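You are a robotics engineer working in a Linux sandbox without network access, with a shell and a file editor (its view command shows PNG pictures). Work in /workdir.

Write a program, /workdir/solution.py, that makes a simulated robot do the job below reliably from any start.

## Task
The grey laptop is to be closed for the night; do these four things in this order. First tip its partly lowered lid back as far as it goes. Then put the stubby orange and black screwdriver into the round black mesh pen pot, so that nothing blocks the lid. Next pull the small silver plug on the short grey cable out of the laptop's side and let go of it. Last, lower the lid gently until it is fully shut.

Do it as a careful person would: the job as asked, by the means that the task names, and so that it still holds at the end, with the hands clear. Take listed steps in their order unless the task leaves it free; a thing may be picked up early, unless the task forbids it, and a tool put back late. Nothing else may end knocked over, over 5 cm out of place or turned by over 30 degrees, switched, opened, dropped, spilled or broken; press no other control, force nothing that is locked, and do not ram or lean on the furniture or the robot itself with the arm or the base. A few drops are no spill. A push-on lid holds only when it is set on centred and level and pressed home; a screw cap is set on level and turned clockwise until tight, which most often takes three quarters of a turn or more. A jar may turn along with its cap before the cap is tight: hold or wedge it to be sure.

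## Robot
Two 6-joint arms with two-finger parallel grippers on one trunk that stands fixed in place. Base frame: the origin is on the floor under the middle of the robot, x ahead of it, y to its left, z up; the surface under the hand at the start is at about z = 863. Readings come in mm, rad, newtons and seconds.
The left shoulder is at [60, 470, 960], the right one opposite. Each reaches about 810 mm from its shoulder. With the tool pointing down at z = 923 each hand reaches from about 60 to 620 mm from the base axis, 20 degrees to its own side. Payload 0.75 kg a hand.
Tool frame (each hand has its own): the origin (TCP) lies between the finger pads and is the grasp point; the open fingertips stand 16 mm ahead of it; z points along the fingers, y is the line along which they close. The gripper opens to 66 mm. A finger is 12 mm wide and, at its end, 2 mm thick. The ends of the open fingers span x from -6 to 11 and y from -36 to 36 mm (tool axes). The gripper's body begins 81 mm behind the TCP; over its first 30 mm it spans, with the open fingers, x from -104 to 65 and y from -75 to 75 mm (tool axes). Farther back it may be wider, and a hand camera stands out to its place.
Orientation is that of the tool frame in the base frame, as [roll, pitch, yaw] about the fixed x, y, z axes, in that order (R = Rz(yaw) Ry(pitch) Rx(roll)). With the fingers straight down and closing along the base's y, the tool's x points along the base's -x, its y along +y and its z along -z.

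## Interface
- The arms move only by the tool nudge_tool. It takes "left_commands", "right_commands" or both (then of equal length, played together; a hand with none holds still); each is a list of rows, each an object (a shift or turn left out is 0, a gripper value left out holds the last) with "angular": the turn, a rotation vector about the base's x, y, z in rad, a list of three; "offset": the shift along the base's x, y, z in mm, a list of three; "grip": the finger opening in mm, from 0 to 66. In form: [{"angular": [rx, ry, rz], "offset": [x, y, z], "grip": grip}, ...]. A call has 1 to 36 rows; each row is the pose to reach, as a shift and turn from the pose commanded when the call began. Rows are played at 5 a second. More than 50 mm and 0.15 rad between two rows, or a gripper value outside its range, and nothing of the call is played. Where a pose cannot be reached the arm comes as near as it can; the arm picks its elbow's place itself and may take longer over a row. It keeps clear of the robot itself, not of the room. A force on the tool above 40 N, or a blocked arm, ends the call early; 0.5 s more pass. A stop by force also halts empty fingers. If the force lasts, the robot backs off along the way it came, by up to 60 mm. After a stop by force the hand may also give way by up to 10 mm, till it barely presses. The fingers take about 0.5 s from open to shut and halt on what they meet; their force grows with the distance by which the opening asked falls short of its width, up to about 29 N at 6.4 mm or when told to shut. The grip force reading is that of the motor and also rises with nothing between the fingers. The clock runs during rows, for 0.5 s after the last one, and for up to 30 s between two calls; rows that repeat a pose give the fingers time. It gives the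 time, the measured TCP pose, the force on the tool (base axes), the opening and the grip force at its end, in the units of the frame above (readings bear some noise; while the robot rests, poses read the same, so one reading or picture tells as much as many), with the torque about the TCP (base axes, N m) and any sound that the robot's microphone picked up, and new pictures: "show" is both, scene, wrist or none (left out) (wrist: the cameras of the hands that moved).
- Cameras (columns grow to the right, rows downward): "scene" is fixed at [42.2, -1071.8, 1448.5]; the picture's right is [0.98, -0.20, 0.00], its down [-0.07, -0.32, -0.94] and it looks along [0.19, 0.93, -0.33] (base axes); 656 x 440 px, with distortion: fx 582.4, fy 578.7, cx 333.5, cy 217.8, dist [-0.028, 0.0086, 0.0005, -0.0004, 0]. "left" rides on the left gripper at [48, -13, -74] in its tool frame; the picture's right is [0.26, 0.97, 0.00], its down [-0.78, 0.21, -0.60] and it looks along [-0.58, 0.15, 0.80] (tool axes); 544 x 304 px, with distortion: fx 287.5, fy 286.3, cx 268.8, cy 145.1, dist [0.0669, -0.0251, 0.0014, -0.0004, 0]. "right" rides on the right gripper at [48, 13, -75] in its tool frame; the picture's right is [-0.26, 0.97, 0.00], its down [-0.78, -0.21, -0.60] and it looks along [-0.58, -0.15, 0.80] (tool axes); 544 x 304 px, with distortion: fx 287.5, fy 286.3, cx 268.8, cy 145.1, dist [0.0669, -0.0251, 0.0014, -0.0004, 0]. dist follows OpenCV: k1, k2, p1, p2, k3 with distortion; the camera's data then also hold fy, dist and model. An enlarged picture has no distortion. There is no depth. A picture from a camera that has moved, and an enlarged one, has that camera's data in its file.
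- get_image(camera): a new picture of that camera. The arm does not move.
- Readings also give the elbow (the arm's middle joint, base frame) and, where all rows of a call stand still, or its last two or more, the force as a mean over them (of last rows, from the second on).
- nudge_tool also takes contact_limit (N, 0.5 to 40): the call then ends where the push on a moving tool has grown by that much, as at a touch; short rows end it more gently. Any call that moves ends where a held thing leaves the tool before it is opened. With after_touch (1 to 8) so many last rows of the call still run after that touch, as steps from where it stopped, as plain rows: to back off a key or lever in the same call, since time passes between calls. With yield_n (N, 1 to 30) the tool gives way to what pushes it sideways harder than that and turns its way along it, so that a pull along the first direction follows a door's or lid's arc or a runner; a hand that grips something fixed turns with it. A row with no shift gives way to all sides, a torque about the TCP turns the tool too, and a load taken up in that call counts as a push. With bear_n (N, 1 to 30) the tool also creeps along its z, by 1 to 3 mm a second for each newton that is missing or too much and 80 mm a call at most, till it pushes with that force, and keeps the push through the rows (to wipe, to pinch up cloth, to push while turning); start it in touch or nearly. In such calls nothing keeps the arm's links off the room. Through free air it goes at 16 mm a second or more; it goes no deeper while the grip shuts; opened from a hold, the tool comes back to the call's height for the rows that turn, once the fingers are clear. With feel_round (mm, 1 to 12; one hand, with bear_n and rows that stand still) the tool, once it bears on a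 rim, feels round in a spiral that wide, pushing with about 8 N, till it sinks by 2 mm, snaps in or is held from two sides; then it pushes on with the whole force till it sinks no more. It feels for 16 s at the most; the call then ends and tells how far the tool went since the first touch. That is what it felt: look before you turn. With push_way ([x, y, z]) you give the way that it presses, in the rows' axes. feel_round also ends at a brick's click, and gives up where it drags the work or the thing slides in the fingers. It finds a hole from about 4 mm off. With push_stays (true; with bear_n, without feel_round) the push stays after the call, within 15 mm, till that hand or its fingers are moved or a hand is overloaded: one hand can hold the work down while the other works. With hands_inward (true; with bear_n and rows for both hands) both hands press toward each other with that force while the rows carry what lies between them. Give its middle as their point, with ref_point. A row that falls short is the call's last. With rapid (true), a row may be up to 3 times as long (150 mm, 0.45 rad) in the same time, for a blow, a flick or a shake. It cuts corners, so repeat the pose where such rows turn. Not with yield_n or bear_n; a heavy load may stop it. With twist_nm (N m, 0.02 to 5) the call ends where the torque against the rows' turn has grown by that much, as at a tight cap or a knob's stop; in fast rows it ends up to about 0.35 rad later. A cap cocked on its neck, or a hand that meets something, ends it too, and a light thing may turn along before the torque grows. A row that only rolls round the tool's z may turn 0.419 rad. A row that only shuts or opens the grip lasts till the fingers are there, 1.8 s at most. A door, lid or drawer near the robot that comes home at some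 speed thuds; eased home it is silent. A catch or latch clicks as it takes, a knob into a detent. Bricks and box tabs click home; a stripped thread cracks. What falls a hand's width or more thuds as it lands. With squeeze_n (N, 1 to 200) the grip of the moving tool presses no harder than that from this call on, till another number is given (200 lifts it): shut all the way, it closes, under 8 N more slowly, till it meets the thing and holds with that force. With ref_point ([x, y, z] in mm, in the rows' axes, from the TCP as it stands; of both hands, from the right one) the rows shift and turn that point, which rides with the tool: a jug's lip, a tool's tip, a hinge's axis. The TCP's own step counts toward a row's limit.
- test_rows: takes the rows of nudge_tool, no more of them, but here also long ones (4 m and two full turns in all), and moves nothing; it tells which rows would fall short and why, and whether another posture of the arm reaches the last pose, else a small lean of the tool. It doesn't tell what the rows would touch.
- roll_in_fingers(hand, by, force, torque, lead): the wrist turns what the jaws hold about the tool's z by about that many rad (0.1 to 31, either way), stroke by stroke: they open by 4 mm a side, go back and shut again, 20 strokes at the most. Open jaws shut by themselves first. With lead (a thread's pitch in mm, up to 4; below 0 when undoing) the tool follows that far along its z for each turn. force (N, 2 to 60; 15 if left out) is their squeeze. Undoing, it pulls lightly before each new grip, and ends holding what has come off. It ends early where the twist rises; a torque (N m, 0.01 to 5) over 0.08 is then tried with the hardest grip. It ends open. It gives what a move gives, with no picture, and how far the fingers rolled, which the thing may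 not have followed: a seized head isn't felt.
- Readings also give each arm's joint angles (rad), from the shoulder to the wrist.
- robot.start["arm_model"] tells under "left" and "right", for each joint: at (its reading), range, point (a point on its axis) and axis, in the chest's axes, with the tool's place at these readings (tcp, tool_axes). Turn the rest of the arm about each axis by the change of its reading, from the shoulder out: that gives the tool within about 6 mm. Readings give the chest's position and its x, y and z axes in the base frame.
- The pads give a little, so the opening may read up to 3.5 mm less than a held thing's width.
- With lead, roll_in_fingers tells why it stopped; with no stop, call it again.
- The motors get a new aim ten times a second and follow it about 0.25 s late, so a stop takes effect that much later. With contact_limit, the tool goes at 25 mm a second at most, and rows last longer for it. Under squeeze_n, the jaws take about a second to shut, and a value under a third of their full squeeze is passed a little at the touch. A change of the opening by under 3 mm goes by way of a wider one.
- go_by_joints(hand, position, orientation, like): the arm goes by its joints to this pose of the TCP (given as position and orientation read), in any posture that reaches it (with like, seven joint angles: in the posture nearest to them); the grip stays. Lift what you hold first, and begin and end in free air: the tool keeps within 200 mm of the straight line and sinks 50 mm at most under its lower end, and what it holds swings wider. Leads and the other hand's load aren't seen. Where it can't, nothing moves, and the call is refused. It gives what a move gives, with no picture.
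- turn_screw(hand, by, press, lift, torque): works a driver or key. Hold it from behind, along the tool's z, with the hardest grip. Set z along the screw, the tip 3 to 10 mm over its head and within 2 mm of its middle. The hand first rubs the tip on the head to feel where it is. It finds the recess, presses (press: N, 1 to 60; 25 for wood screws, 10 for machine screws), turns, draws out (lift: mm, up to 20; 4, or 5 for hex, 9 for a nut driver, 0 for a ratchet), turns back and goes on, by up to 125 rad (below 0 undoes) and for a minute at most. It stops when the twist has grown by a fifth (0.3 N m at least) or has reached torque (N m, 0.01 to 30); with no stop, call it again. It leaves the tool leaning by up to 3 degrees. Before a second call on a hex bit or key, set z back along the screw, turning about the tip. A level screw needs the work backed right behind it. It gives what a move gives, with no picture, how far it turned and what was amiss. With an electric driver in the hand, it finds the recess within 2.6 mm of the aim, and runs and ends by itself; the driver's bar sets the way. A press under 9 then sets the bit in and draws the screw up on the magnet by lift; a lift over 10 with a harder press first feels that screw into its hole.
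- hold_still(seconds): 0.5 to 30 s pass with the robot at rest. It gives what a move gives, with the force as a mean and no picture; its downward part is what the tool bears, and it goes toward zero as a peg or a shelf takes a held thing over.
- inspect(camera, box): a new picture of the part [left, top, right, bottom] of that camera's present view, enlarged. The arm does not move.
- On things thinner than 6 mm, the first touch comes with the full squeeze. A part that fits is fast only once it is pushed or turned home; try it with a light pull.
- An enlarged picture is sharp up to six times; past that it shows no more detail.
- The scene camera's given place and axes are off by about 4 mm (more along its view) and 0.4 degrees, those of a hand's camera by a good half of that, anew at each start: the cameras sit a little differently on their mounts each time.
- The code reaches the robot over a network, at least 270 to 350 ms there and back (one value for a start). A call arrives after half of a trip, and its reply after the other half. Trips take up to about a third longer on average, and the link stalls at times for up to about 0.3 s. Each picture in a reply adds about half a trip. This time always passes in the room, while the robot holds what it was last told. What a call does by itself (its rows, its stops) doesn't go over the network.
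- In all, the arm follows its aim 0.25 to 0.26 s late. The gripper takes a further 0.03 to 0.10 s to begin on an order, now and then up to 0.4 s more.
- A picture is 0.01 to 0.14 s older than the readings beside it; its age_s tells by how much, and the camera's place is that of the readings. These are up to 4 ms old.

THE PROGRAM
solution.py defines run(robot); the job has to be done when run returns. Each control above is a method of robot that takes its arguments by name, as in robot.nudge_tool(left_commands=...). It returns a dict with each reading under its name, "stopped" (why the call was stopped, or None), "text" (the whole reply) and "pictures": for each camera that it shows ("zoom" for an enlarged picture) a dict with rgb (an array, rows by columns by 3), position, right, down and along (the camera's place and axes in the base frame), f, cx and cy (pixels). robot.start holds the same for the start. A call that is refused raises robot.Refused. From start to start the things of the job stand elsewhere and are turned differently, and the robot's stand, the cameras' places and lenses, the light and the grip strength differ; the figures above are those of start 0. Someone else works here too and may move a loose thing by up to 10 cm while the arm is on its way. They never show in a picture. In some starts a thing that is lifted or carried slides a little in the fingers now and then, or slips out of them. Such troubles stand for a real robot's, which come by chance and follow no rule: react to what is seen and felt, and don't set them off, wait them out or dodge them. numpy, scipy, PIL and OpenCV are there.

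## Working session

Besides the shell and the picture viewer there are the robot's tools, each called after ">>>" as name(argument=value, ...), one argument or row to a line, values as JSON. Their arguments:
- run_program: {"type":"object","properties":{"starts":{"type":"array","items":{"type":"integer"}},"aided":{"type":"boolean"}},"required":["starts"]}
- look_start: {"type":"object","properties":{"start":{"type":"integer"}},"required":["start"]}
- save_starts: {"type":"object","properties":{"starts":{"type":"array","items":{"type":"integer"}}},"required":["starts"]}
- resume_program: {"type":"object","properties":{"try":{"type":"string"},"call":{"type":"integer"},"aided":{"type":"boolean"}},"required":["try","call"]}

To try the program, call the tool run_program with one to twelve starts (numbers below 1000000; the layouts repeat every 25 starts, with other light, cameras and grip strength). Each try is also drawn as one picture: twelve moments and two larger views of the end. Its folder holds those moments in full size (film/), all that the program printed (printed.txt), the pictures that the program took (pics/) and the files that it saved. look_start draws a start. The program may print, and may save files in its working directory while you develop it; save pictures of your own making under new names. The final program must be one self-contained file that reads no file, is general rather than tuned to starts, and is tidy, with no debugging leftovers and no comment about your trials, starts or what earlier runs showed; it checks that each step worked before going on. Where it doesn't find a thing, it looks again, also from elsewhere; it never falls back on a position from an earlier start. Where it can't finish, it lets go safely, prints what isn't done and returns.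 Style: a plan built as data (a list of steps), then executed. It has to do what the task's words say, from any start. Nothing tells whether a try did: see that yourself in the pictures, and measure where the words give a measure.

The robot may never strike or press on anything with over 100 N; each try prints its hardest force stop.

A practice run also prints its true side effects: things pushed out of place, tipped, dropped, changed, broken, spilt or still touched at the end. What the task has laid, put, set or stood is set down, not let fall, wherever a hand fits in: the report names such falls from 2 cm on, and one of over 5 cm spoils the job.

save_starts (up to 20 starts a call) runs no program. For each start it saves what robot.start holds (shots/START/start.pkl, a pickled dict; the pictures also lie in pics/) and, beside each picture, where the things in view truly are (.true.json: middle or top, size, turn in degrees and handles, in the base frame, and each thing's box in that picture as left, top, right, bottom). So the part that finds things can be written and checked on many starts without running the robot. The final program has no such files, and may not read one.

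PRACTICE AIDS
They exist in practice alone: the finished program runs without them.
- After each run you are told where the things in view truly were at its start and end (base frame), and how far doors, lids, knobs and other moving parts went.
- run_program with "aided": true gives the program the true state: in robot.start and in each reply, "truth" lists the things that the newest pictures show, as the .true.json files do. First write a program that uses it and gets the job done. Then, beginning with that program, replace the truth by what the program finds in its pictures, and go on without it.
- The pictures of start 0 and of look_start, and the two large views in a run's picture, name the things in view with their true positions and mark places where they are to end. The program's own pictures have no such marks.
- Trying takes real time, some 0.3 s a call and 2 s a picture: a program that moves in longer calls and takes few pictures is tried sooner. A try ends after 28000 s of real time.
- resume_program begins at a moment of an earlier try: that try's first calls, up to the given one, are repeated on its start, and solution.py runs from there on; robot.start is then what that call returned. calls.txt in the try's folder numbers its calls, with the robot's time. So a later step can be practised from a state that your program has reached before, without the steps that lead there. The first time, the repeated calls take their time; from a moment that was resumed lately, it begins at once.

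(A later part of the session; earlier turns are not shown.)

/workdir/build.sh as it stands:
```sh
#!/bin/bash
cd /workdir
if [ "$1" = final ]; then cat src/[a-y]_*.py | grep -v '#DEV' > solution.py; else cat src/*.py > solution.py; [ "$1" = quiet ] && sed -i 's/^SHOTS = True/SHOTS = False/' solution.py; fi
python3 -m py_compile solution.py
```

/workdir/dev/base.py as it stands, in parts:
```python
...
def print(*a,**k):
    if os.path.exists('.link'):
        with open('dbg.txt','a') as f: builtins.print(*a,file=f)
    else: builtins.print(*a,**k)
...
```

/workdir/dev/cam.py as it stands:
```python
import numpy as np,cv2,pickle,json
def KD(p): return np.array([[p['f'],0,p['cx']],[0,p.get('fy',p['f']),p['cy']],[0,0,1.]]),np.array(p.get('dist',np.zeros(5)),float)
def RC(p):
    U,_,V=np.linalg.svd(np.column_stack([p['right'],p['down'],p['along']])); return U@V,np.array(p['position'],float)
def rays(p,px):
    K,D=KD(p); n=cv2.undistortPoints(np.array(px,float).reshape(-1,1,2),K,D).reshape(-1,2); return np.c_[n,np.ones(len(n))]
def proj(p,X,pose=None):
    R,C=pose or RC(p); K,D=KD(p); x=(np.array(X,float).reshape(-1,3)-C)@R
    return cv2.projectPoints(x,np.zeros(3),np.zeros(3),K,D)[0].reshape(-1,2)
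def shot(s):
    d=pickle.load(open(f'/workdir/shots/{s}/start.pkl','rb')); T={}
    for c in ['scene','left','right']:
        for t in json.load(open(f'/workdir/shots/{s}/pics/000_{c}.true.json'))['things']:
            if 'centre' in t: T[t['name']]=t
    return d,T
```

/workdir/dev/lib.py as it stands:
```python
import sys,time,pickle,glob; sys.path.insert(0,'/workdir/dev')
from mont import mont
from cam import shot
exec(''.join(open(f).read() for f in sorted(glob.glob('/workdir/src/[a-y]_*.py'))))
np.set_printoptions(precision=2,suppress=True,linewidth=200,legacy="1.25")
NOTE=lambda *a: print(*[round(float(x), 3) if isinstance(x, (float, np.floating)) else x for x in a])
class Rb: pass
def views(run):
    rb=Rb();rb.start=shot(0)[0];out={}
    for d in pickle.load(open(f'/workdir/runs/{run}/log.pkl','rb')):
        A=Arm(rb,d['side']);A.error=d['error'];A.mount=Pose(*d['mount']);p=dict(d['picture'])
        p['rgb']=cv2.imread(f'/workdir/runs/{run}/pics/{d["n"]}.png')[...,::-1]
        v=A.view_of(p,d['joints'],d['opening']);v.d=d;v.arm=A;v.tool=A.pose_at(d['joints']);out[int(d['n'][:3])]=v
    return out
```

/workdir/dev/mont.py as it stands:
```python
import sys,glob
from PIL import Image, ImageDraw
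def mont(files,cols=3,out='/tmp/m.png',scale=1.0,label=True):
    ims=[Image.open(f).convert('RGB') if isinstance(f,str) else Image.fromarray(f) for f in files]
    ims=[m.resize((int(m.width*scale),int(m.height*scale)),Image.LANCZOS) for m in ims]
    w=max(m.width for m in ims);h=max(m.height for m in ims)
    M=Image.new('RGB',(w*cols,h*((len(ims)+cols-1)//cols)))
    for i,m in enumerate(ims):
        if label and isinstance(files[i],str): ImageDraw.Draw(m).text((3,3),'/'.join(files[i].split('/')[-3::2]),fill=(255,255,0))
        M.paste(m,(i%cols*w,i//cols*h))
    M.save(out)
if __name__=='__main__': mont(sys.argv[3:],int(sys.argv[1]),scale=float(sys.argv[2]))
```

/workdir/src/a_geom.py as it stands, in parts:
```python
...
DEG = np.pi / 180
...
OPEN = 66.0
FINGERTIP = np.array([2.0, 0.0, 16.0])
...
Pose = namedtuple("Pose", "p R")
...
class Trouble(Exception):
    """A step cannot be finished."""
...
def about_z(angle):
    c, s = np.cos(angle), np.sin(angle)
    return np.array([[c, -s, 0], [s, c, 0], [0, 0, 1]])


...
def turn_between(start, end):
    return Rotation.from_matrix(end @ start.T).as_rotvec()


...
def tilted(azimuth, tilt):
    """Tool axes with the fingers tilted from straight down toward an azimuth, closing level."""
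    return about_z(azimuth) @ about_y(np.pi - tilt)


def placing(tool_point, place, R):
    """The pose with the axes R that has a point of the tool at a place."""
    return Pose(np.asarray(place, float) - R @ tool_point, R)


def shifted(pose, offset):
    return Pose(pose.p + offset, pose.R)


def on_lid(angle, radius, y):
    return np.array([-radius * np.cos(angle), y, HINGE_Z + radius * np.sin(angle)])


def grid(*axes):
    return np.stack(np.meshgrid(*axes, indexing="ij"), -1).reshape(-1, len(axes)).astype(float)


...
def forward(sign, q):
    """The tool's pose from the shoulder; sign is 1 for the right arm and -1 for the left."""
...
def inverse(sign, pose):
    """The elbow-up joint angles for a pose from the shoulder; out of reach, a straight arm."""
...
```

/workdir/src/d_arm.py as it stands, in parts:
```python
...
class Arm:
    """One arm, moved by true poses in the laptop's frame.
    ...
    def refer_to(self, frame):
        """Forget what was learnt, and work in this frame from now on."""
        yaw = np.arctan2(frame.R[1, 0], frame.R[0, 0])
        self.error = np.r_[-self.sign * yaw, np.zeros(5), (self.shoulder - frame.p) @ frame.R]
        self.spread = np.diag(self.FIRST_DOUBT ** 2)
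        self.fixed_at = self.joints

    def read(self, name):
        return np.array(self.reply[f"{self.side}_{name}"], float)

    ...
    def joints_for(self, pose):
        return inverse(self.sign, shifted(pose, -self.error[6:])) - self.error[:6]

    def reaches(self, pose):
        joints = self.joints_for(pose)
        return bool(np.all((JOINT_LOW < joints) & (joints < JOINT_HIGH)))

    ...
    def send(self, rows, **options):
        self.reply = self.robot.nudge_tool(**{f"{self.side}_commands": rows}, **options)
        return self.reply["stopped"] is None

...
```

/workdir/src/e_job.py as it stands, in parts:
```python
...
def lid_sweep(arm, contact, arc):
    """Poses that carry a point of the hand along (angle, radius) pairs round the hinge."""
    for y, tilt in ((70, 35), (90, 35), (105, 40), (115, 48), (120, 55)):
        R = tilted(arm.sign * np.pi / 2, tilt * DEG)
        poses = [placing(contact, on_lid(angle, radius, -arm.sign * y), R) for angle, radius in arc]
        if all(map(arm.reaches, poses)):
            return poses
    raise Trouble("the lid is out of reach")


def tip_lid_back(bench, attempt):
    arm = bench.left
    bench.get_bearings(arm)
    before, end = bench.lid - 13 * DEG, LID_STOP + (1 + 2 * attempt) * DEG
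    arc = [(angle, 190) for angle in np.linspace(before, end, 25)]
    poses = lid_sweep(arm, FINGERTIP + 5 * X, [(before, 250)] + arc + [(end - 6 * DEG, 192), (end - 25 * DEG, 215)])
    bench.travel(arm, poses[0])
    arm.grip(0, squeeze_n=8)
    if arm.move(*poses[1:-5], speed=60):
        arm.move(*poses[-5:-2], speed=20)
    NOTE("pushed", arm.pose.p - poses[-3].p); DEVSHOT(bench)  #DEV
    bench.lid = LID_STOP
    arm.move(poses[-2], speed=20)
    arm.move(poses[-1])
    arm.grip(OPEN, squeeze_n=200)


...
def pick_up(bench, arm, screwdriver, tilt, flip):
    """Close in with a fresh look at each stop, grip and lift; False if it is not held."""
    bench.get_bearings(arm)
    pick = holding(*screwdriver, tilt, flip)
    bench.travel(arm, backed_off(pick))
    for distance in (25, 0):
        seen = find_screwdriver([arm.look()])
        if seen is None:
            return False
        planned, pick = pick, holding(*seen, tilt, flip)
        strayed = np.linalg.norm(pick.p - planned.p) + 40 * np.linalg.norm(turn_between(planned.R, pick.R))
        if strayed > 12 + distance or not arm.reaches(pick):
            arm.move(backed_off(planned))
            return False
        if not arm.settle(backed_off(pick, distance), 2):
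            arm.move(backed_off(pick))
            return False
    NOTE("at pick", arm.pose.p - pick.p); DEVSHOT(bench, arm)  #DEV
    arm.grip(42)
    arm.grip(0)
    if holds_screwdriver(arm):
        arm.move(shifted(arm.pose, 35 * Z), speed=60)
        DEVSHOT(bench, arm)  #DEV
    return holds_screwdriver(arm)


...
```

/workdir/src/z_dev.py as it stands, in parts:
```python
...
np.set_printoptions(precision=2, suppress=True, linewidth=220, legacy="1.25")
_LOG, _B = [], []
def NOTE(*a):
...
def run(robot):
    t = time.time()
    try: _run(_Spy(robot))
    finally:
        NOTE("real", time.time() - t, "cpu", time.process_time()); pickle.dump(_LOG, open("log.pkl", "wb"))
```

View /tmp/m.png

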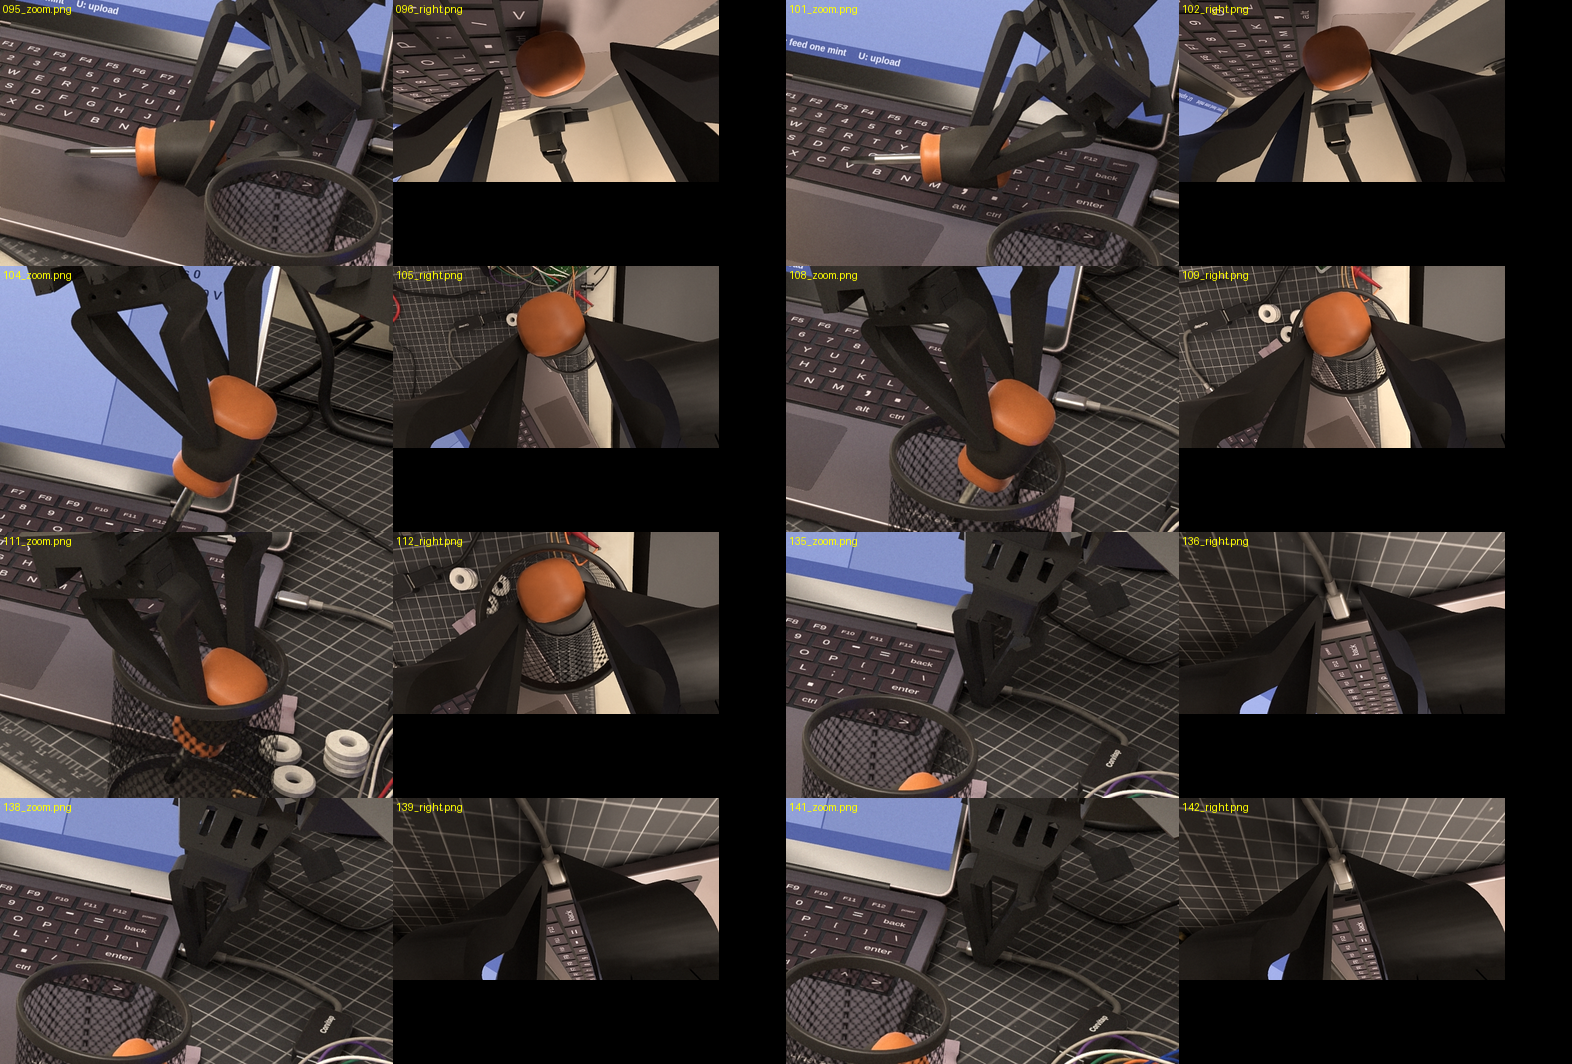

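```bash
cd /workdir && python3 - <<'E'
import re
s=open('src/z_dev.py').read()
s=s.replace('''                odd = [''','''                _CALLS.append(dict(side=side, k=k, n=s.n, t=o["time_s"], stopped=o["stopped"], **{n: np.array(o[side + "_" + n]) for n in ("joint angles", "position", "orientation", "wrist_force", "torque")}))
                odd = [''')
s=s.replace('_LOG, _B = [], []','_LOG, _B, _CALLS = [], [], []').replace('pickle.dump(_LOG, open("log.pkl", "wb"))','pickle.dump(_LOG, open("log.pkl", "wb")); pickle.dump(_CALLS, open("calls.pkl", "wb"))')
open('src/z_dev.py','w').write(s)
E
cat > dev/t_reach.py <<'E'
exec(open('/workdir/dev/lib.py').read())
rb=Rb();rb.start=shot(0)[0]
print(rb.start['arm_model']['left']['range'])
for px in (455,505):
  for py in (16,66,116):
    fr=Pose(np.array([px,py,863.]),about_z(23*DEG))
    for side in ('left','right'):
      A=Arm(rb,side);A.refer_to(fr)
      print(px,py,side,A.error[6:], 'dist to lid edge y=±100', np.linalg.norm(on_lid(130*DEG,210,-A.sign*100)-A.error[6:]).round())
E
python3 dev/t_reach.py
```

```text
[[-3.05433, 3.05433], [-1.81514, 1.22173], [0.0, 0.0], [0.03491, 3.10669], [-3.05433, 3.05433], [-1.8326, 2.19911], [-3.05433, 3.05433]]
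455 16 left [-186.21  572.25   97.1 ] dist to lid edge y=±100 576.0
455 16 right [-553.49 -293.03   97.1 ] dist to lid edge y=±100 719.0
455 66 left [-205.74  526.22   97.1 ] dist to lid edge y=±100 551.0
455 66 right [-573.03 -339.05   97.1 ] dist to lid edge y=±100 751.0
455 116 left [-225.28  480.2    97.1 ] dist to lid edge y=±100 530.0
455 116 right [-592.57 -385.08   97.1 ] dist to lid edge y=±100 785.0
505 16 left [-232.23  591.78   97.1 ] dist to lid edge y=±100 619.0
505 16 right [-599.52 -273.49   97.1 ] dist to lid edge y=±100 759.0
505 66 left [-251.77  545.76   97.1 ] dist to lid edge y=±100 595.0
505 66 right [-619.06 -319.52   97.1 ] dist to lid edge y=±100 789.0
505 116 left [-271.31  499.73   97.1 ] dist to lid edge y=±100 575.0
505 116 right [-638.59 -365.54   97.1 ] dist to lid edge y=±100 822.0
```

```bash
cd /workdir && cat > dev/t_reach.py <<'E'
exec(open('/workdir/dev/lib.py').read())
rb=Rb();rb.start=shot(0)[0]
for px in (455,505):
  for py in (16,66,116):
    fr=Pose(np.array([px,py,863.]),about_z(23*DEG))
    A=Arm(rb,'left');A.refer_to(fr)
    hook = FINGERTIP + 5 * X - A.sign * OPEN / 2 * Y
    for y in (70,110):
      out=[]
      for name,pt in (('above',[150,y,175]),('behind',[150,y,135]),('90',on_lid(90*DEG,188,y)),('45',on_lid(45*DEG,188,y)),('0',on_lid(0,188,y))):
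        ok=[t for t in range(0,90,5) if A.reaches(placing(hook,pt,tilted(-np.pi/2,t*DEG)))]
        out.append((name,ok[:1]+ok[-1:]))
      print(px,py,y,out)
print(A.joints_for(placing(hook,[150,70,175],tilted(-np.pi/2,45*DEG))))
E
python3 dev/t_reach.py
```

```text
455 16 70 [('above', [25, 85]), ('behind', [20, 85]), ('90', [10, 85]), ('45', [0, 50]), ('0', [0, 35])]
455 16 110 [('above', [15, 85]), ('behind', [10, 85]), ('90', [0, 85]), ('45', [0, 50]), ('0', [0, 30])]
455 66 70 [('above', [15, 85]), ('behind', [10, 85]), ('90', [0, 85]), ('45', [0, 75]), ('0', [0, 30])]
455 66 110 [('above', [5, 85]), ('behind', [0, 85]), ('90', [0, 85]), ('45', [0, 75]), ('0', [0, 30])]
455 116 70 [('above', [10, 85]), ('behind', [0, 85]), ('90', [0, 85]), ('45', [0, 85]), ('0', [0, 30])]
455 116 110 [('above', [0, 85]), ('behind', [0, 85]), ('90', [0, 85]), ('45', [0, 80]), ('0', [0, 30])]
505 16 70 [('above', [35, 85]), ('behind', [30, 85]), ('90', [20, 85]), ('45', [0, 80]), ('0', [0, 35])]
505 16 110 [('above', [30, 85]), ('behind', [20, 85]), ('90', [10, 85]), ('45', [0, 80]), ('0', [0, 35])]
505 66 70 [('above', [30, 85]), ('behind', [25, 85]), ('90', [10, 85]), ('45', [0, 85]), ('0', [0, 35])]
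505 66 110 [('above', [20, 85]), ('behind', [15, 85]), ('90', [0, 85]), ('45', [0, 85]), ('0', [0, 30])]
505 116 70 [('above', [25, 85]), ('behind', [20, 85]), ('90', [0, 85]), ('45', [0, 85]), ('0', [0, 55])]
505 116 110 [('above', [15, 85]), ('behind', [10, 85]), ('90', [0, 85]), ('45', [0, 85]), ('0', [0, 55])]
[ 0.23  0.43  1.18  0.69  1.11 -1.12]
```

```bash
cd /workdir && python3 - <<'E'
s=open('src/e_job.py').read()
a=s.index('    for y, tilt in ((70, 35)'); b=s.index('def tip_lid_back')
s=s[:a]+'''    poses = [placing(contact, on_lid(angle, radius, -arm.sign * 80),
                     tilted(arm.sign * np.pi / 2, np.interp(angle / DEG, (0, 80, 125), (20, 32, 42)) * DEG))
             for angle, radius in arc]
    if not all(map(arm.reaches, poses)):
        raise Trouble("the lid is out of reach")
    return poses


'''+s[b:]
s=s.replace('''    for distance in (25, 0):
        seen = find_screwdriver''','''    for distance in (45, 0):
        seen = find_screwdriver''')
open('src/e_job.py','w').write(s)
E
./build.sh
```

```text
(no output)
```

>>> run_program(
  starts=[0],
)

```text
start 0: the program ran to its end; ended at 300 s after 168 calls; force stops 0; side effects: none; picture: runs/008_start0/film.png
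truly, at the start (base frame, mm): laptop lid middle [425.0, 53.0, 975.0], turned to 70.0 degrees (shut 0.0, open 130.0); stubby screwdriver middle [310.0, 4.0, 892.0], turned -136.0 degrees; pen pot top [275.0, -173.0, 867.0], turned -90.0 degrees; silver adapter plug middle [480.0, -103.0, 870.0], turned 23.0 degrees; pen pot middle [275.0, -173.0, 912.0], turned -90.0 degrees; rear white controller jumper wire middle [322.0, -292.0, 933.0]; grey ground jumper wire middle [337.0, -286.0, 931.0]; brown header bridge wire middle [270.0, -237.0, 899.0]; front white controller jumper wire middle [321.0, -296.0, 925.0]; red supply jumper wire middle [326.0, -300.0, 926.0]; front blue controller jumper wire middle [332.0, -301.0, 927.0]; green controller jumper wire middle [344.0, -283.0, 919.0]; orange signal jumper wire middle [338.0, -294.0, 922.0]; orange hook clip jumper wire middle [272.0, -266.0, 899.0]; violet controller jumper wire middle [353.0, -274.0, 916.0]; left ctrl key middle [307.0, 122.0, 876.0], slid to -0.0 (shut 0.0, open 1.0)
truly, at the end (base frame, mm): laptop lid middle [360.0, 25.0, 880.0], turned to -0.0 degrees (shut 0.0, open 130.0); stubby screwdriver middle [281.0, -171.0, 906.0], turned 26.0 degrees; pen pot top [275.0, -173.0, 867.0], turned -90.0 degrees; silver adapter plug middle [488.0, -118.0, 867.0], turned 24.0 degrees; yellow sensor jumper wire middle [383.0, -370.0, 954.0]; ring mint middle [443.0, -455.0, 990.0], turned -90.0 degrees; orange sensor jumper wire middle [392.0, -373.0, 947.0]; orange link wire middle [305.0, -342.0, 924.0]; purple link wire middle [293.0, -336.0, 922.0]; tall yellow link wire middle [322.0, -329.0, 924.0]; violet sensor jumper wire middle [401.0, -365.0, 944.0]; rear white controller jumper wire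 middle [322.0, -292.0, 933.0]; grey sensor jumper wire middle [409.0, -368.0, 943.0]; long blue link wire middle [351.0, -335.0, 924.0]; front blue controller jumper wire middle [332.0, -301.0, 927.0]; red supply jumper wire middle [326.0, -300.0, 926.0]
truly, parts that move: laptop lid turns from 0 (shut) to 130 (open) degrees: 70 at the start, -0 to 130 on the way, -0 at the end; left ctrl key slides from 0 (shut) to 1 (open) mm: -0 at the start, -0 to -0 on the way, -0 at the end; space key slides from 0 (shut) to 1 (open) mm: -0 at the start, -0 to -0 on the way, -0 at the end; menu key slides from 0 (shut) to 1 (open) mm: -0 at the start, -0 to -0 on the way, -0 at the end; b key slides from 0 (shut) to 1 (open) mm: -0 at the start, -0 to -0 on the way, -0 at the end; v key slides from 0 (shut) to 1 (open) mm: -0 at the start, -0 to -0 on the way, -0 at the end; n key slides from 0 (shut) to 1 (open) mm: -0 at the start, -0 to -0 on the way, -0 at the end; c key slides from 0 (shut) to 1 (open) mm: -0 at the start, -0 to -0 on the way, -0 at the end
```

```bash
cd /workdir && cat runs/008_start0/dbg.txt | cut -c1-200 | grep -v '^  pic\|^  fix.*True' | awk '/^   #/ && !/ODD/ && !s {next} /STEP shut/{s=1} {print}'; cat > dev/devpics.sh <<'E'
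#!/bin/bash
# devpics RUN FROM_PATTERN TO_PATTERN cols scale [filter]
cd /workdir/runs/$1/pics
python3 /workdir/dev/mont.py ${4:-4} ${5:-0.6} $(sed -n "/$2/,/$3/p" ../dbg.txt | grep '^  pic' | grep "${6:-.}" | awk '{print $2".png"}')
E
chmod +x dev/devpics.sh; dev/devpics.sh 008_start0 'STEP shut' real 4 0.55 zoom
```

```text
STEP tip the lid back 0
   #4 9.3 l 8 [-143.6   75.5  110.1] w 66.1 F [5.2, -15.0, 0.0] ODD ['heard: click, click, click, click']
pushed [-2.34 -0.76  1.26]
lid [130.5 130. ]
STEP put the screwdriver into the pen pot 0
pot [-261. -149.    5.] 0.461 [0.532469, 0.3544511] 0.165
screwdriver Screwdriver(hold=array([-65.62, -16.94,  30.8 ]), azimuth=3.6269908169872416) 0.853
grasp left 12.0 0 Screwdriver(hold=array([-172. ,   20. ,   29.3]), azimuth=0.5235987755982988)
screwdriver Screwdriver(hold=array([-63.29, -18.16,  30.8 ]), azimuth=3.565191429188092) 0.919
screwdriver Screwdriver(hold=array([-63.48, -18.09,  30.8 ]), azimuth=3.603392041388943) 0.933
at pick [-0.52 -0.65 -0.89]
   #48 109.7 l 3 [-63.3 -21.3  40.5] w 34.6 F [-15.6, 16.9, 0.7] ODD ['heard: click']
screwdriver Screwdriver(hold=array([-174.44,   31.21,   29.3 ]), azimuth=0.5117993877991495) 0.613
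grasp right 27.0 0 None
screwdriver Screwdriver(hold=array([-174.03,   16.47,   29.3 ]), azimuth=0.4617993877991494) 0.947
screwdriver Screwdriver(hold=array([-174.8 ,   16.22,   29.3 ]), azimuth=0.48539816339744835) 0.943
at pick [ 1.24  1.35 -0.3 ]
in pot [-2.09 -1.31 -0.38]
pot [-260. -149.    5.] 0.418 [0.47243428, 0.33520904] 0.192
orange in pot 634.83
STEP pull the plug 0
plug (array([ -43.5, -161. ,    7. ]), 0.0) 1.132
plug (array([ -43. , -161.5,    7. ]), 0.0) 1.24
  fix right pic 134_right False [0. 0. 0.] [0. 0. 0.]
plug (array([ -42.5, -161.5,    7. ]), 0.0) 1.27
at plug [-0.67  0.91  0.21] [ 0.    0.17 -0.98]
   #115 217.4 r 8 [ -42.8 -179.1   17.1] w 9.9 F [19.9, 17.7, -0.2] ODD ['heard: pop']
pulled [ -0.32 -15.32  -0.31]
plug (array([ -43.5, -178.5,    7. ]), 0.0) 0.679
STEP shut the lid 0
   #123 231.2 r 15 [-349.  -359.6  321.3] w 65.9 F [10.9, 5.0, 10.6] 
   #124 234.6 l 13 [-105.6   93.3  141. ] w 66.1 F [1.2, -0.3, 6.9] 
   #126 237.8 l 5 [-123.7   52.3  165.3] w 66.1 F [-6.8, 14.4, -5.7] 
lid [130.5  130.75]
   #128 244.2 l 20 [122.3  84.7 211.3] w 66.1 F [18.2, -5.9, 4.8] 
   #129 245.5 l 2 [120.1  83.8 211.1] w 66.1 F [21.1, -5.2, 5.5] 
   #130 246.8 l 2 [119.3  86.4 212.5] w 66.1 F [8.7, -3.4, -2.8] 
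   #133 251.1 l 12 [ 92.8  86.7 183.7] w 66.1 F [21.6, -7.7, 0.4] 
   #136 254.9 l 9 [ 45.5  87.2 213.4] w 66.1 F [17.7, -3.8, 3.2] 
   #139 258.7 l 9 [-11.9  81.6 217.5] w 66.1 F [17.1, -7.8, 3.4] 
   #142 262.2 l 8 [-63.3  82.5 217.4] w 66.1 F [14.8, -9.7, 3.0] 
   #145 265.9 l 9 [-114.1   81.1  204.4] w 66.1 F [13.6, -11.2, 4.2] 
   #148 269.7 l 9 [-157.7   82.2  173.4] w 66.1 F [2.1, -0.4, 6.8] 
   #151 273.6 l 9 [-191.3   81.   134.6] w 66.1 F [1.4, -1.3, 7.8] 
   #154 277.2 l 9 [-213.3   80.1   86.4] w 66.1 F [0.5, -1.7, 7.7] 
   #157 279.8 l 3 [-215.3   80.3   74.5] w 66.1 F [2.1, -1.4, 6.8] 
   #160 285.9 l 21 [-221.8   78.7   36. ] w 66.1 F [0.5, 1.1, 15.8] 
home [-188.79   79.51   18.54]
   #163 289.2 l 7 [-223.2   77.9  100.1] w 66.1 F [-0.3, -1.8, -8.4] 
   #164 291.4 l 6 [-103.9   90.1  146.9] w 66.1 F [9.5, -14.3, 2.3] 
   #166 294.7 l 5 [-124.3   53.2  166.7] w 66.1 F [-7.1, 14.5, -6.4] 
  fix left pic 199_left False [0. 0. 0.] [0. 0. 0.]
  fix left pic 201_left False [0. 0. 0.] [0. 0. 0.]
lid []
   #168 299.7 l 14 [-40.4 389.9 315.1] w 66.1 F [9.6, -4.7, 7.7] 
real 400.529 cpu 7.647
```

View /tmp/m.png

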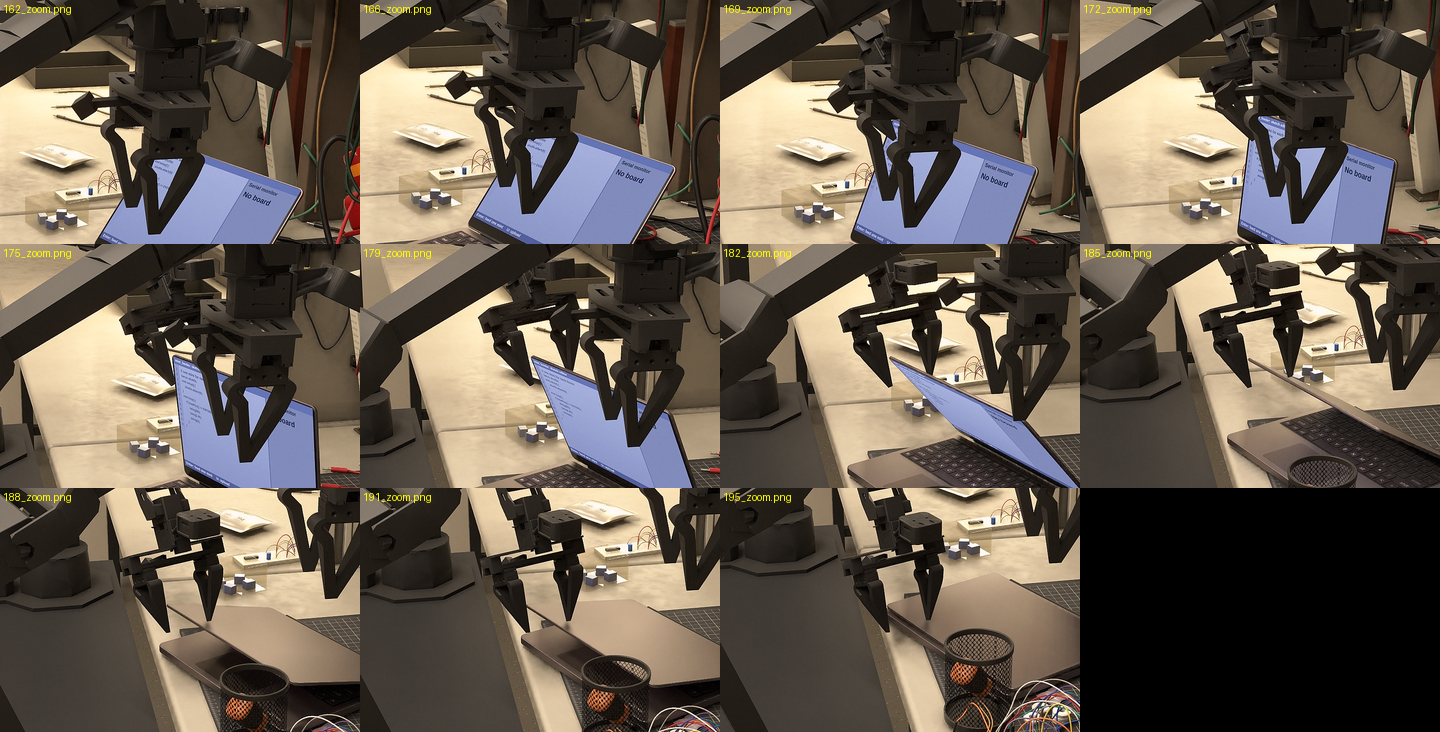

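```bash
cd /workdir && sed -n '1,12p' runs/008_start0/dbg.txt | cut -c1-150; sed -n '/^grasp left/,/^grasp right/p' runs/008_start0/dbg.txt | cut -c1-150; cd runs/008_start0/pics; python3 /workdir/dev/mont.py 4 0.62 $(grep -m3 'fix left' ../dbg.txt | awk '{print $4".png"}') $(sed -n '/^grasp left/,/^grasp right/p' ../dbg.txt | awk '/^  pic/{print $2".png"} /^  fix/{print $4".png"}' | tail -n +2)
```

```text
   #1 2.9 r 10 [-340.5 -362.4  308.7] w 66.1 F [10.6, 3.9, 11.8] 
STEP tip the lid back 0
   #2 5.6 l 9 [-189.8   25.1  139.2] w 66.1 F [2.3, -2.7, 6.6] 
   #4 9.3 l 8 [-143.6   75.5  110.1] w 66.1 F [5.2, -15.0, 0.0] ODD ['heard: click, click, click, click']
   #6 13.4 l 10 [-153.2   -5.8  130.3] w 66.1 F [-6.9, 23.4, -6.0] 
  fix left pic 004_left True [-13.1   -7.13   0.57] [-2.31 -0.27 -1.61]
  fix left pic 006_left True [ 0.65  0.45 -0.64] [ 0.28 -0.11  0.04]
  fix left pic 009_left True [ 0.36 -1.05 -0.24] [-0.04 -0.01 -0.07]
   #8 19.8 l 18 [-132.3   81.4  243.5] w 66.1 F [7.8, -14.3, 7.2] 
   #9 25.0 l 3 [-132.1   81.3  244.2] w 0.0 F [3.6, -6.1, -0.3] 
   #10 31.5 l 28 [ 99.1  84.9 192.1] w 0.0 F [-10.9, 4.2, -0.1] 
   #11 34.4 l 10 [122.3  84.7 175.2] w 0.0 F [-18.6, 4.1, -2.7] 
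grasp left 12.0 0 Screwdriver(hold=array([-172. ,   20. ,   29.3]), azimuth=0.5235987755982988)
   #35 89.3 r 16 [-351.4 -364.   313.3] w 66.1 F [9.5, 4.4, 9.9] 
   #36 93.8 l 18 [-53.8  -9.4  92. ] w 66.1 F [-17.9, 19.6, -4.7] 
  fix left pic 051_left True [2.78 0.26 0.24] [ 0.03 -0.27  0.21]
screwdriver Screwdriver(hold=array([-63.29, -18.16,  30.8 ]), azimuth=3.565191429188092) 0.919
   #38 96.6 l 2 [-57.6 -15.2  85.4] w 66.1 F [3.7, -3.2, 6.0] 
   #39 97.8 l 2 [-55.  -16.2  89.2] w 66.1 F [-13.8, 14.1, -6.9] 
   #40 99.1 l 2 [-55.4 -13.1  80.9] w 66.1 F [18.9, -21.5, 4.3] 
   #41 100.4 l 2 [-57.4 -15.9  86.9] w 66.1 F [-3.0, 3.4, -7.7] 
  fix left pic 058_left True [ 0.09 -0.24  0.52] [ 0.    0.04 -0.09]
screwdriver Screwdriver(hold=array([-63.48, -18.09,  30.8 ]), azimuth=3.603392041388943) 0.933
   #43 104.0 l 6 [-64.4 -15.3  34.7] w 66.1 F [4.1, -3.3, 3.5] 
   #44 105.2 l 2 [-64.  -18.7  37.1] w 66.1 F [-11.9, 12.7, -2.4] 
at pick [-0.52 -0.65 -0.89]
  pic 061_zoom
  pic 062_left
   #47 108.0 l 3 [-63.5 -20.7  37.8] w 41.9 F [2.2, -2.9, 1.2] 
   #48 109.7 l 3 [-63.3 -21.3  40.5] w 34.6 F [-15.6, 16.9, 0.7] ODD ['heard: click']
   #49 111.4 l 4 [-62.9 -19.3  70. ] w 34.6 F [-12.0, 12.4, -7.2] 
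  pic 067_zoom
  pic 068_left
   #52 120.1 l 34 [-172.5   22.3   73.6] w 34.6 F [13.1, -27.4, 1.5] 
   #53 121.8 l 4 [-172.1   20.5   46.1] w 34.6 F [11.2, -23.3, -0.8] 
   #54 123.4 l 4 [-171.8   19.9   39. ] w 34.6 F [-3.4, 8.0, 1.7] 
  pic 074_zoom
  pic 075_left
   #57 126.1 l 3 [-172.6   19.5   37.8] w 56.5 F [-2.0, 3.7, 1.7] 
   #58 128.4 l 7 [-180.6   11.2  107.4] w 56.5 F [-9.6, 23.1, -7.3] 
   #59 130.9 l 3 [-180.5   11.2  107.2] w 66.1 F [-5.3, 13.3, -5.0] 
   #60 135.3 l 18 [-30.7 379.3 315. ] w 66.1 F [10.0, -3.2, 8.5] 
   #61 139.1 r 14 [-214.4  -42.7  188.5] w 66.1 F [-8.3, -16.4, -6.4] 
   #63 142.9 r 9 [-219.4   19.7  196.4] w 66.1 F [-7.9, -26.3, -12.7] 
  fix right pic 083_right True [ 0.19 -0.38  0.1 ] [ 0.01  0.04 -0.01]
  fix right pic 086_right True [-2.2  11.3   1.23] [ 1.57 -0.18  1.32]
screwdriver Screwdriver(hold=array([-174.44,   31.21,   29.3 ]), azimuth=0.5117993877991495) 0.613
grasp right 27.0 0 None
```

View /tmp/m.png

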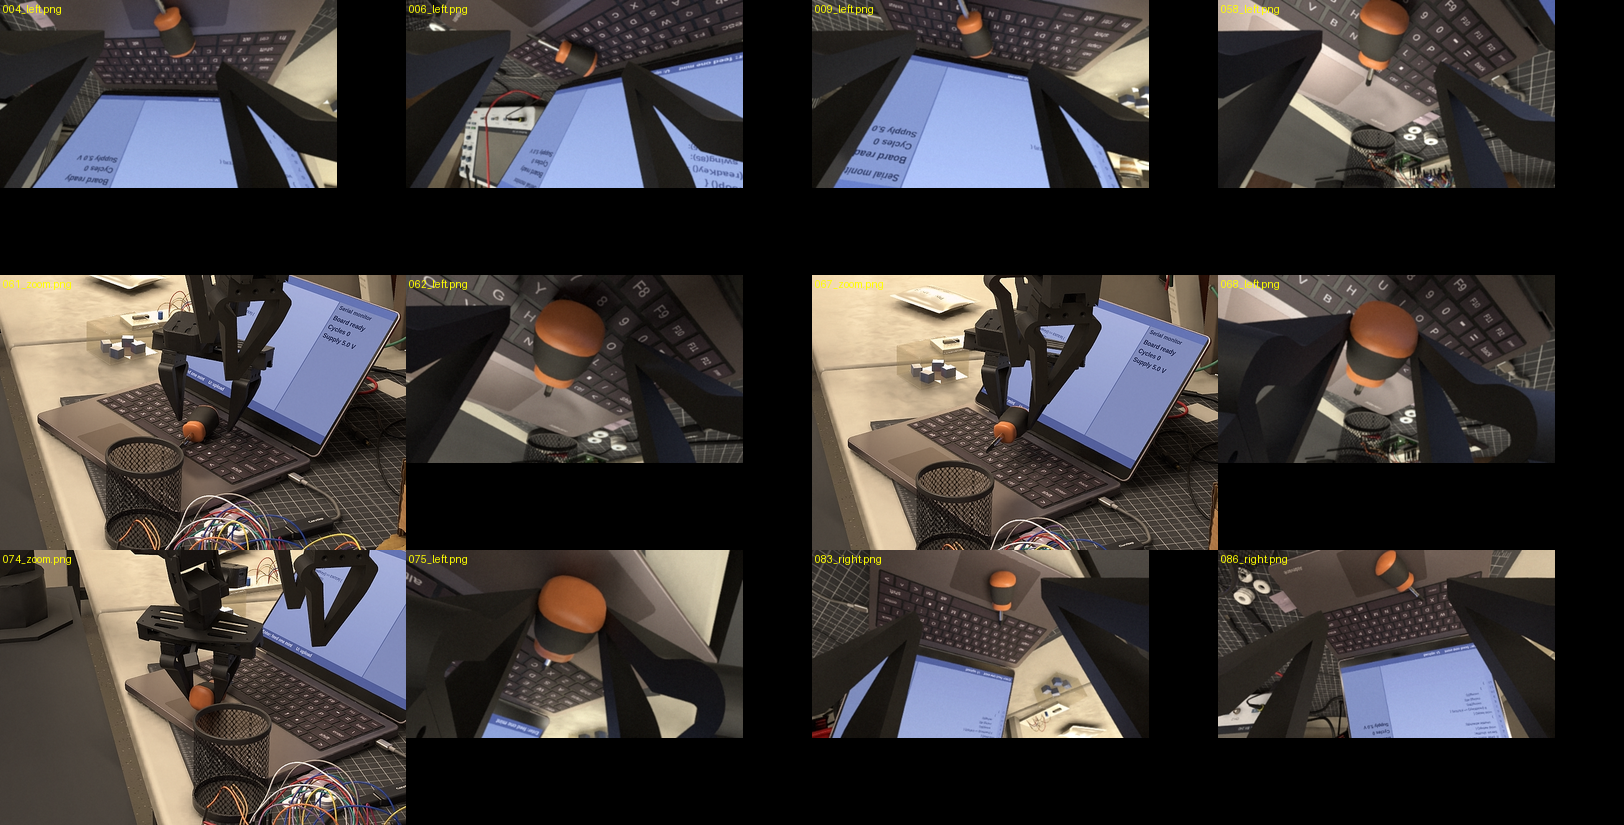

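```bash
cd /workdir && cat > dev/t_cmd.py <<'E'
exec(open('/workdir/dev/lib.py').read())
import matplotlib; matplotlib.use('Agg'); import matplotlib.pyplot as plt
run=sys.argv[1]; s=int(run.split('start')[1])
rb=Rb();rb.start=shot(s)[0]
C=pickle.load(open(f'/workdir/runs/{run}/calls.pkl','rb'))
fig,ax=plt.subplots(4,6,figsize=(20,11))
for r,side in enumerate(('left','right')):
    A=Arm(rb,side)
    cmd=Pose(A.read('position'),Rotation.from_euler('xyz',A.read('orientation')).as_matrix())
    D=[];T=[];N=[]
    for c in C:
        if c['side']!=side: continue
        row=c['k'][side+'_commands'][-1]
        cmd=Pose(cmd.p+row.get('offset',np.zeros(3)),Rotation.from_rotvec(row.get('angular',np.zeros(3))).as_matrix()@cmd.R)
        read=Pose(c['position'],Rotation.from_euler('xyz',c['orientation']).as_matrix())
        q=inverse(A.sign,shifted(read,-A.shoulder)); qc=inverse(A.sign,shifted(cmd,-A.shoulder))
        p0=forward(A.sign,q); J=np.array([np.r_[(forward(A.sign,q+1e-5*e).p-p0.p)/1e-2,turn_between(p0.R,forward(A.sign,q+1e-5*e).R)/1e-5] for e in np.eye(6)])
        D.append((qc-q)*1000);T.append(J@np.r_[c['wrist_force'],c['torque']]);N.append(c['n'])
    D=np.array(D);T=np.array(T)
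    for j in range(6):
        ax[2*r,j].plot(N,D[:,j],'.-'); ax[2*r+1,j].scatter(D[:,j],T[:,j],c=N); ax[2*r,j].grid()
plt.tight_layout();plt.savefig('/tmp/m.png',dpi=75)
E
python3 dev/t_cmd.py 008_start0
```

```text
Traceback (most recent call last):
  File "/workdir/dev/t_cmd.py", line 2, in <module>
    import matplotlib; matplotlib.use('Agg'); import matplotlib.pyplot as plt
    ^^^^^^^^^^^^^^^^^
ModuleNotFoundError: No module named 'matplotlib'
```

View /tmp/m.png

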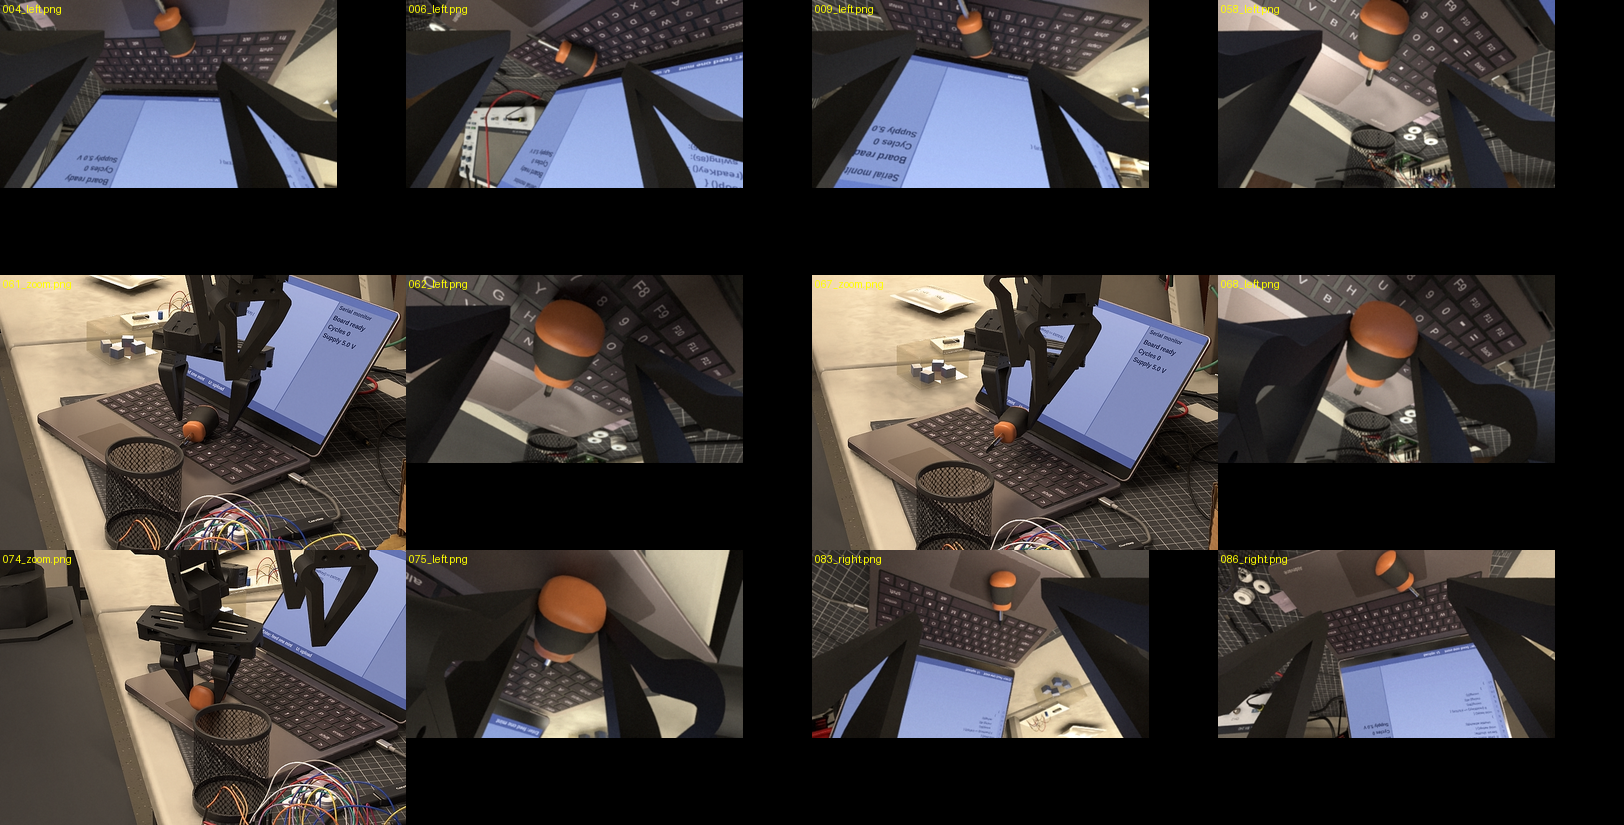

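```bash
cd /workdir && cat > dev/plot.py <<'E'
import numpy as np, cv2
def panel(x,y,title='',line=False,c=None,w=250,h=190):
    x=np.asarray(x,float);y=np.asarray(y,float)
    im=np.full((h,w,3),255,np.uint8)
    fx=lambda v:(10+(v-x.min())/(np.ptp(x)+1e-9)*(w-20)); fy=lambda v:(h-18-(v-y.min())/(np.ptp(y)+1e-9)*(h-40))
    cv2.line(im,(0,int(np.clip(fy(0),-9,999))),(w,int(np.clip(fy(0),-9,999))),(200,200,200)); cv2.line(im,(int(np.clip(fx(0),-9,999)),0),(int(np.clip(fx(0),-9,999)),h),(200,200,200))
    P=np.c_[fx(x),fy(y)].astype(int)
    if line: cv2.polylines(im,[P],False,(180,180,180))
    for i,p in enumerate(P):
        t=i/len(P) if c is None else c[i]; cv2.circle(im,tuple(map(int,p)),2,(int(255*(1-t)),0,int(255*t)),-1)
    cv2.putText(im,f'{title} y {y.min():.1f}..{y.max():.1f}',(3,12),0,.42,(0,0,0)); cv2.putText(im,f'x {x.min():.1f}..{x.max():.1f}',(3,h-3),0,.42,(0,0,0))
    cv2.rectangle(im,(0,0),(w-1,h-1),(0,0,0)); return im
def save(rows): cv2.imwrite('/tmp/m.png',np.vstack([np.hstack(r) for r in rows]))
E
python3 - <<'E'
s=open('/workdir/dev/t_cmd.py').read()
s=s.replace("import matplotlib; matplotlib.use('Agg'); import matplotlib.pyplot as plt","from plot import *").replace("fig,ax=plt.subplots(4,6,figsize=(20,11))","R=[]")
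s=s[:s.index("    for j in range(6):")]+"    R+=[[panel(N,D[:,j],f'd{j}',True) for j in range(6)],[panel(D[:,j],T[:,j],f'tau{j}') for j in range(6)]]\nsave(R)\n"
open('/workdir/dev/t_cmd.py','w').write(s)
E
python3 dev/t_cmd.py 008_start0
```

```text
(no output)
```

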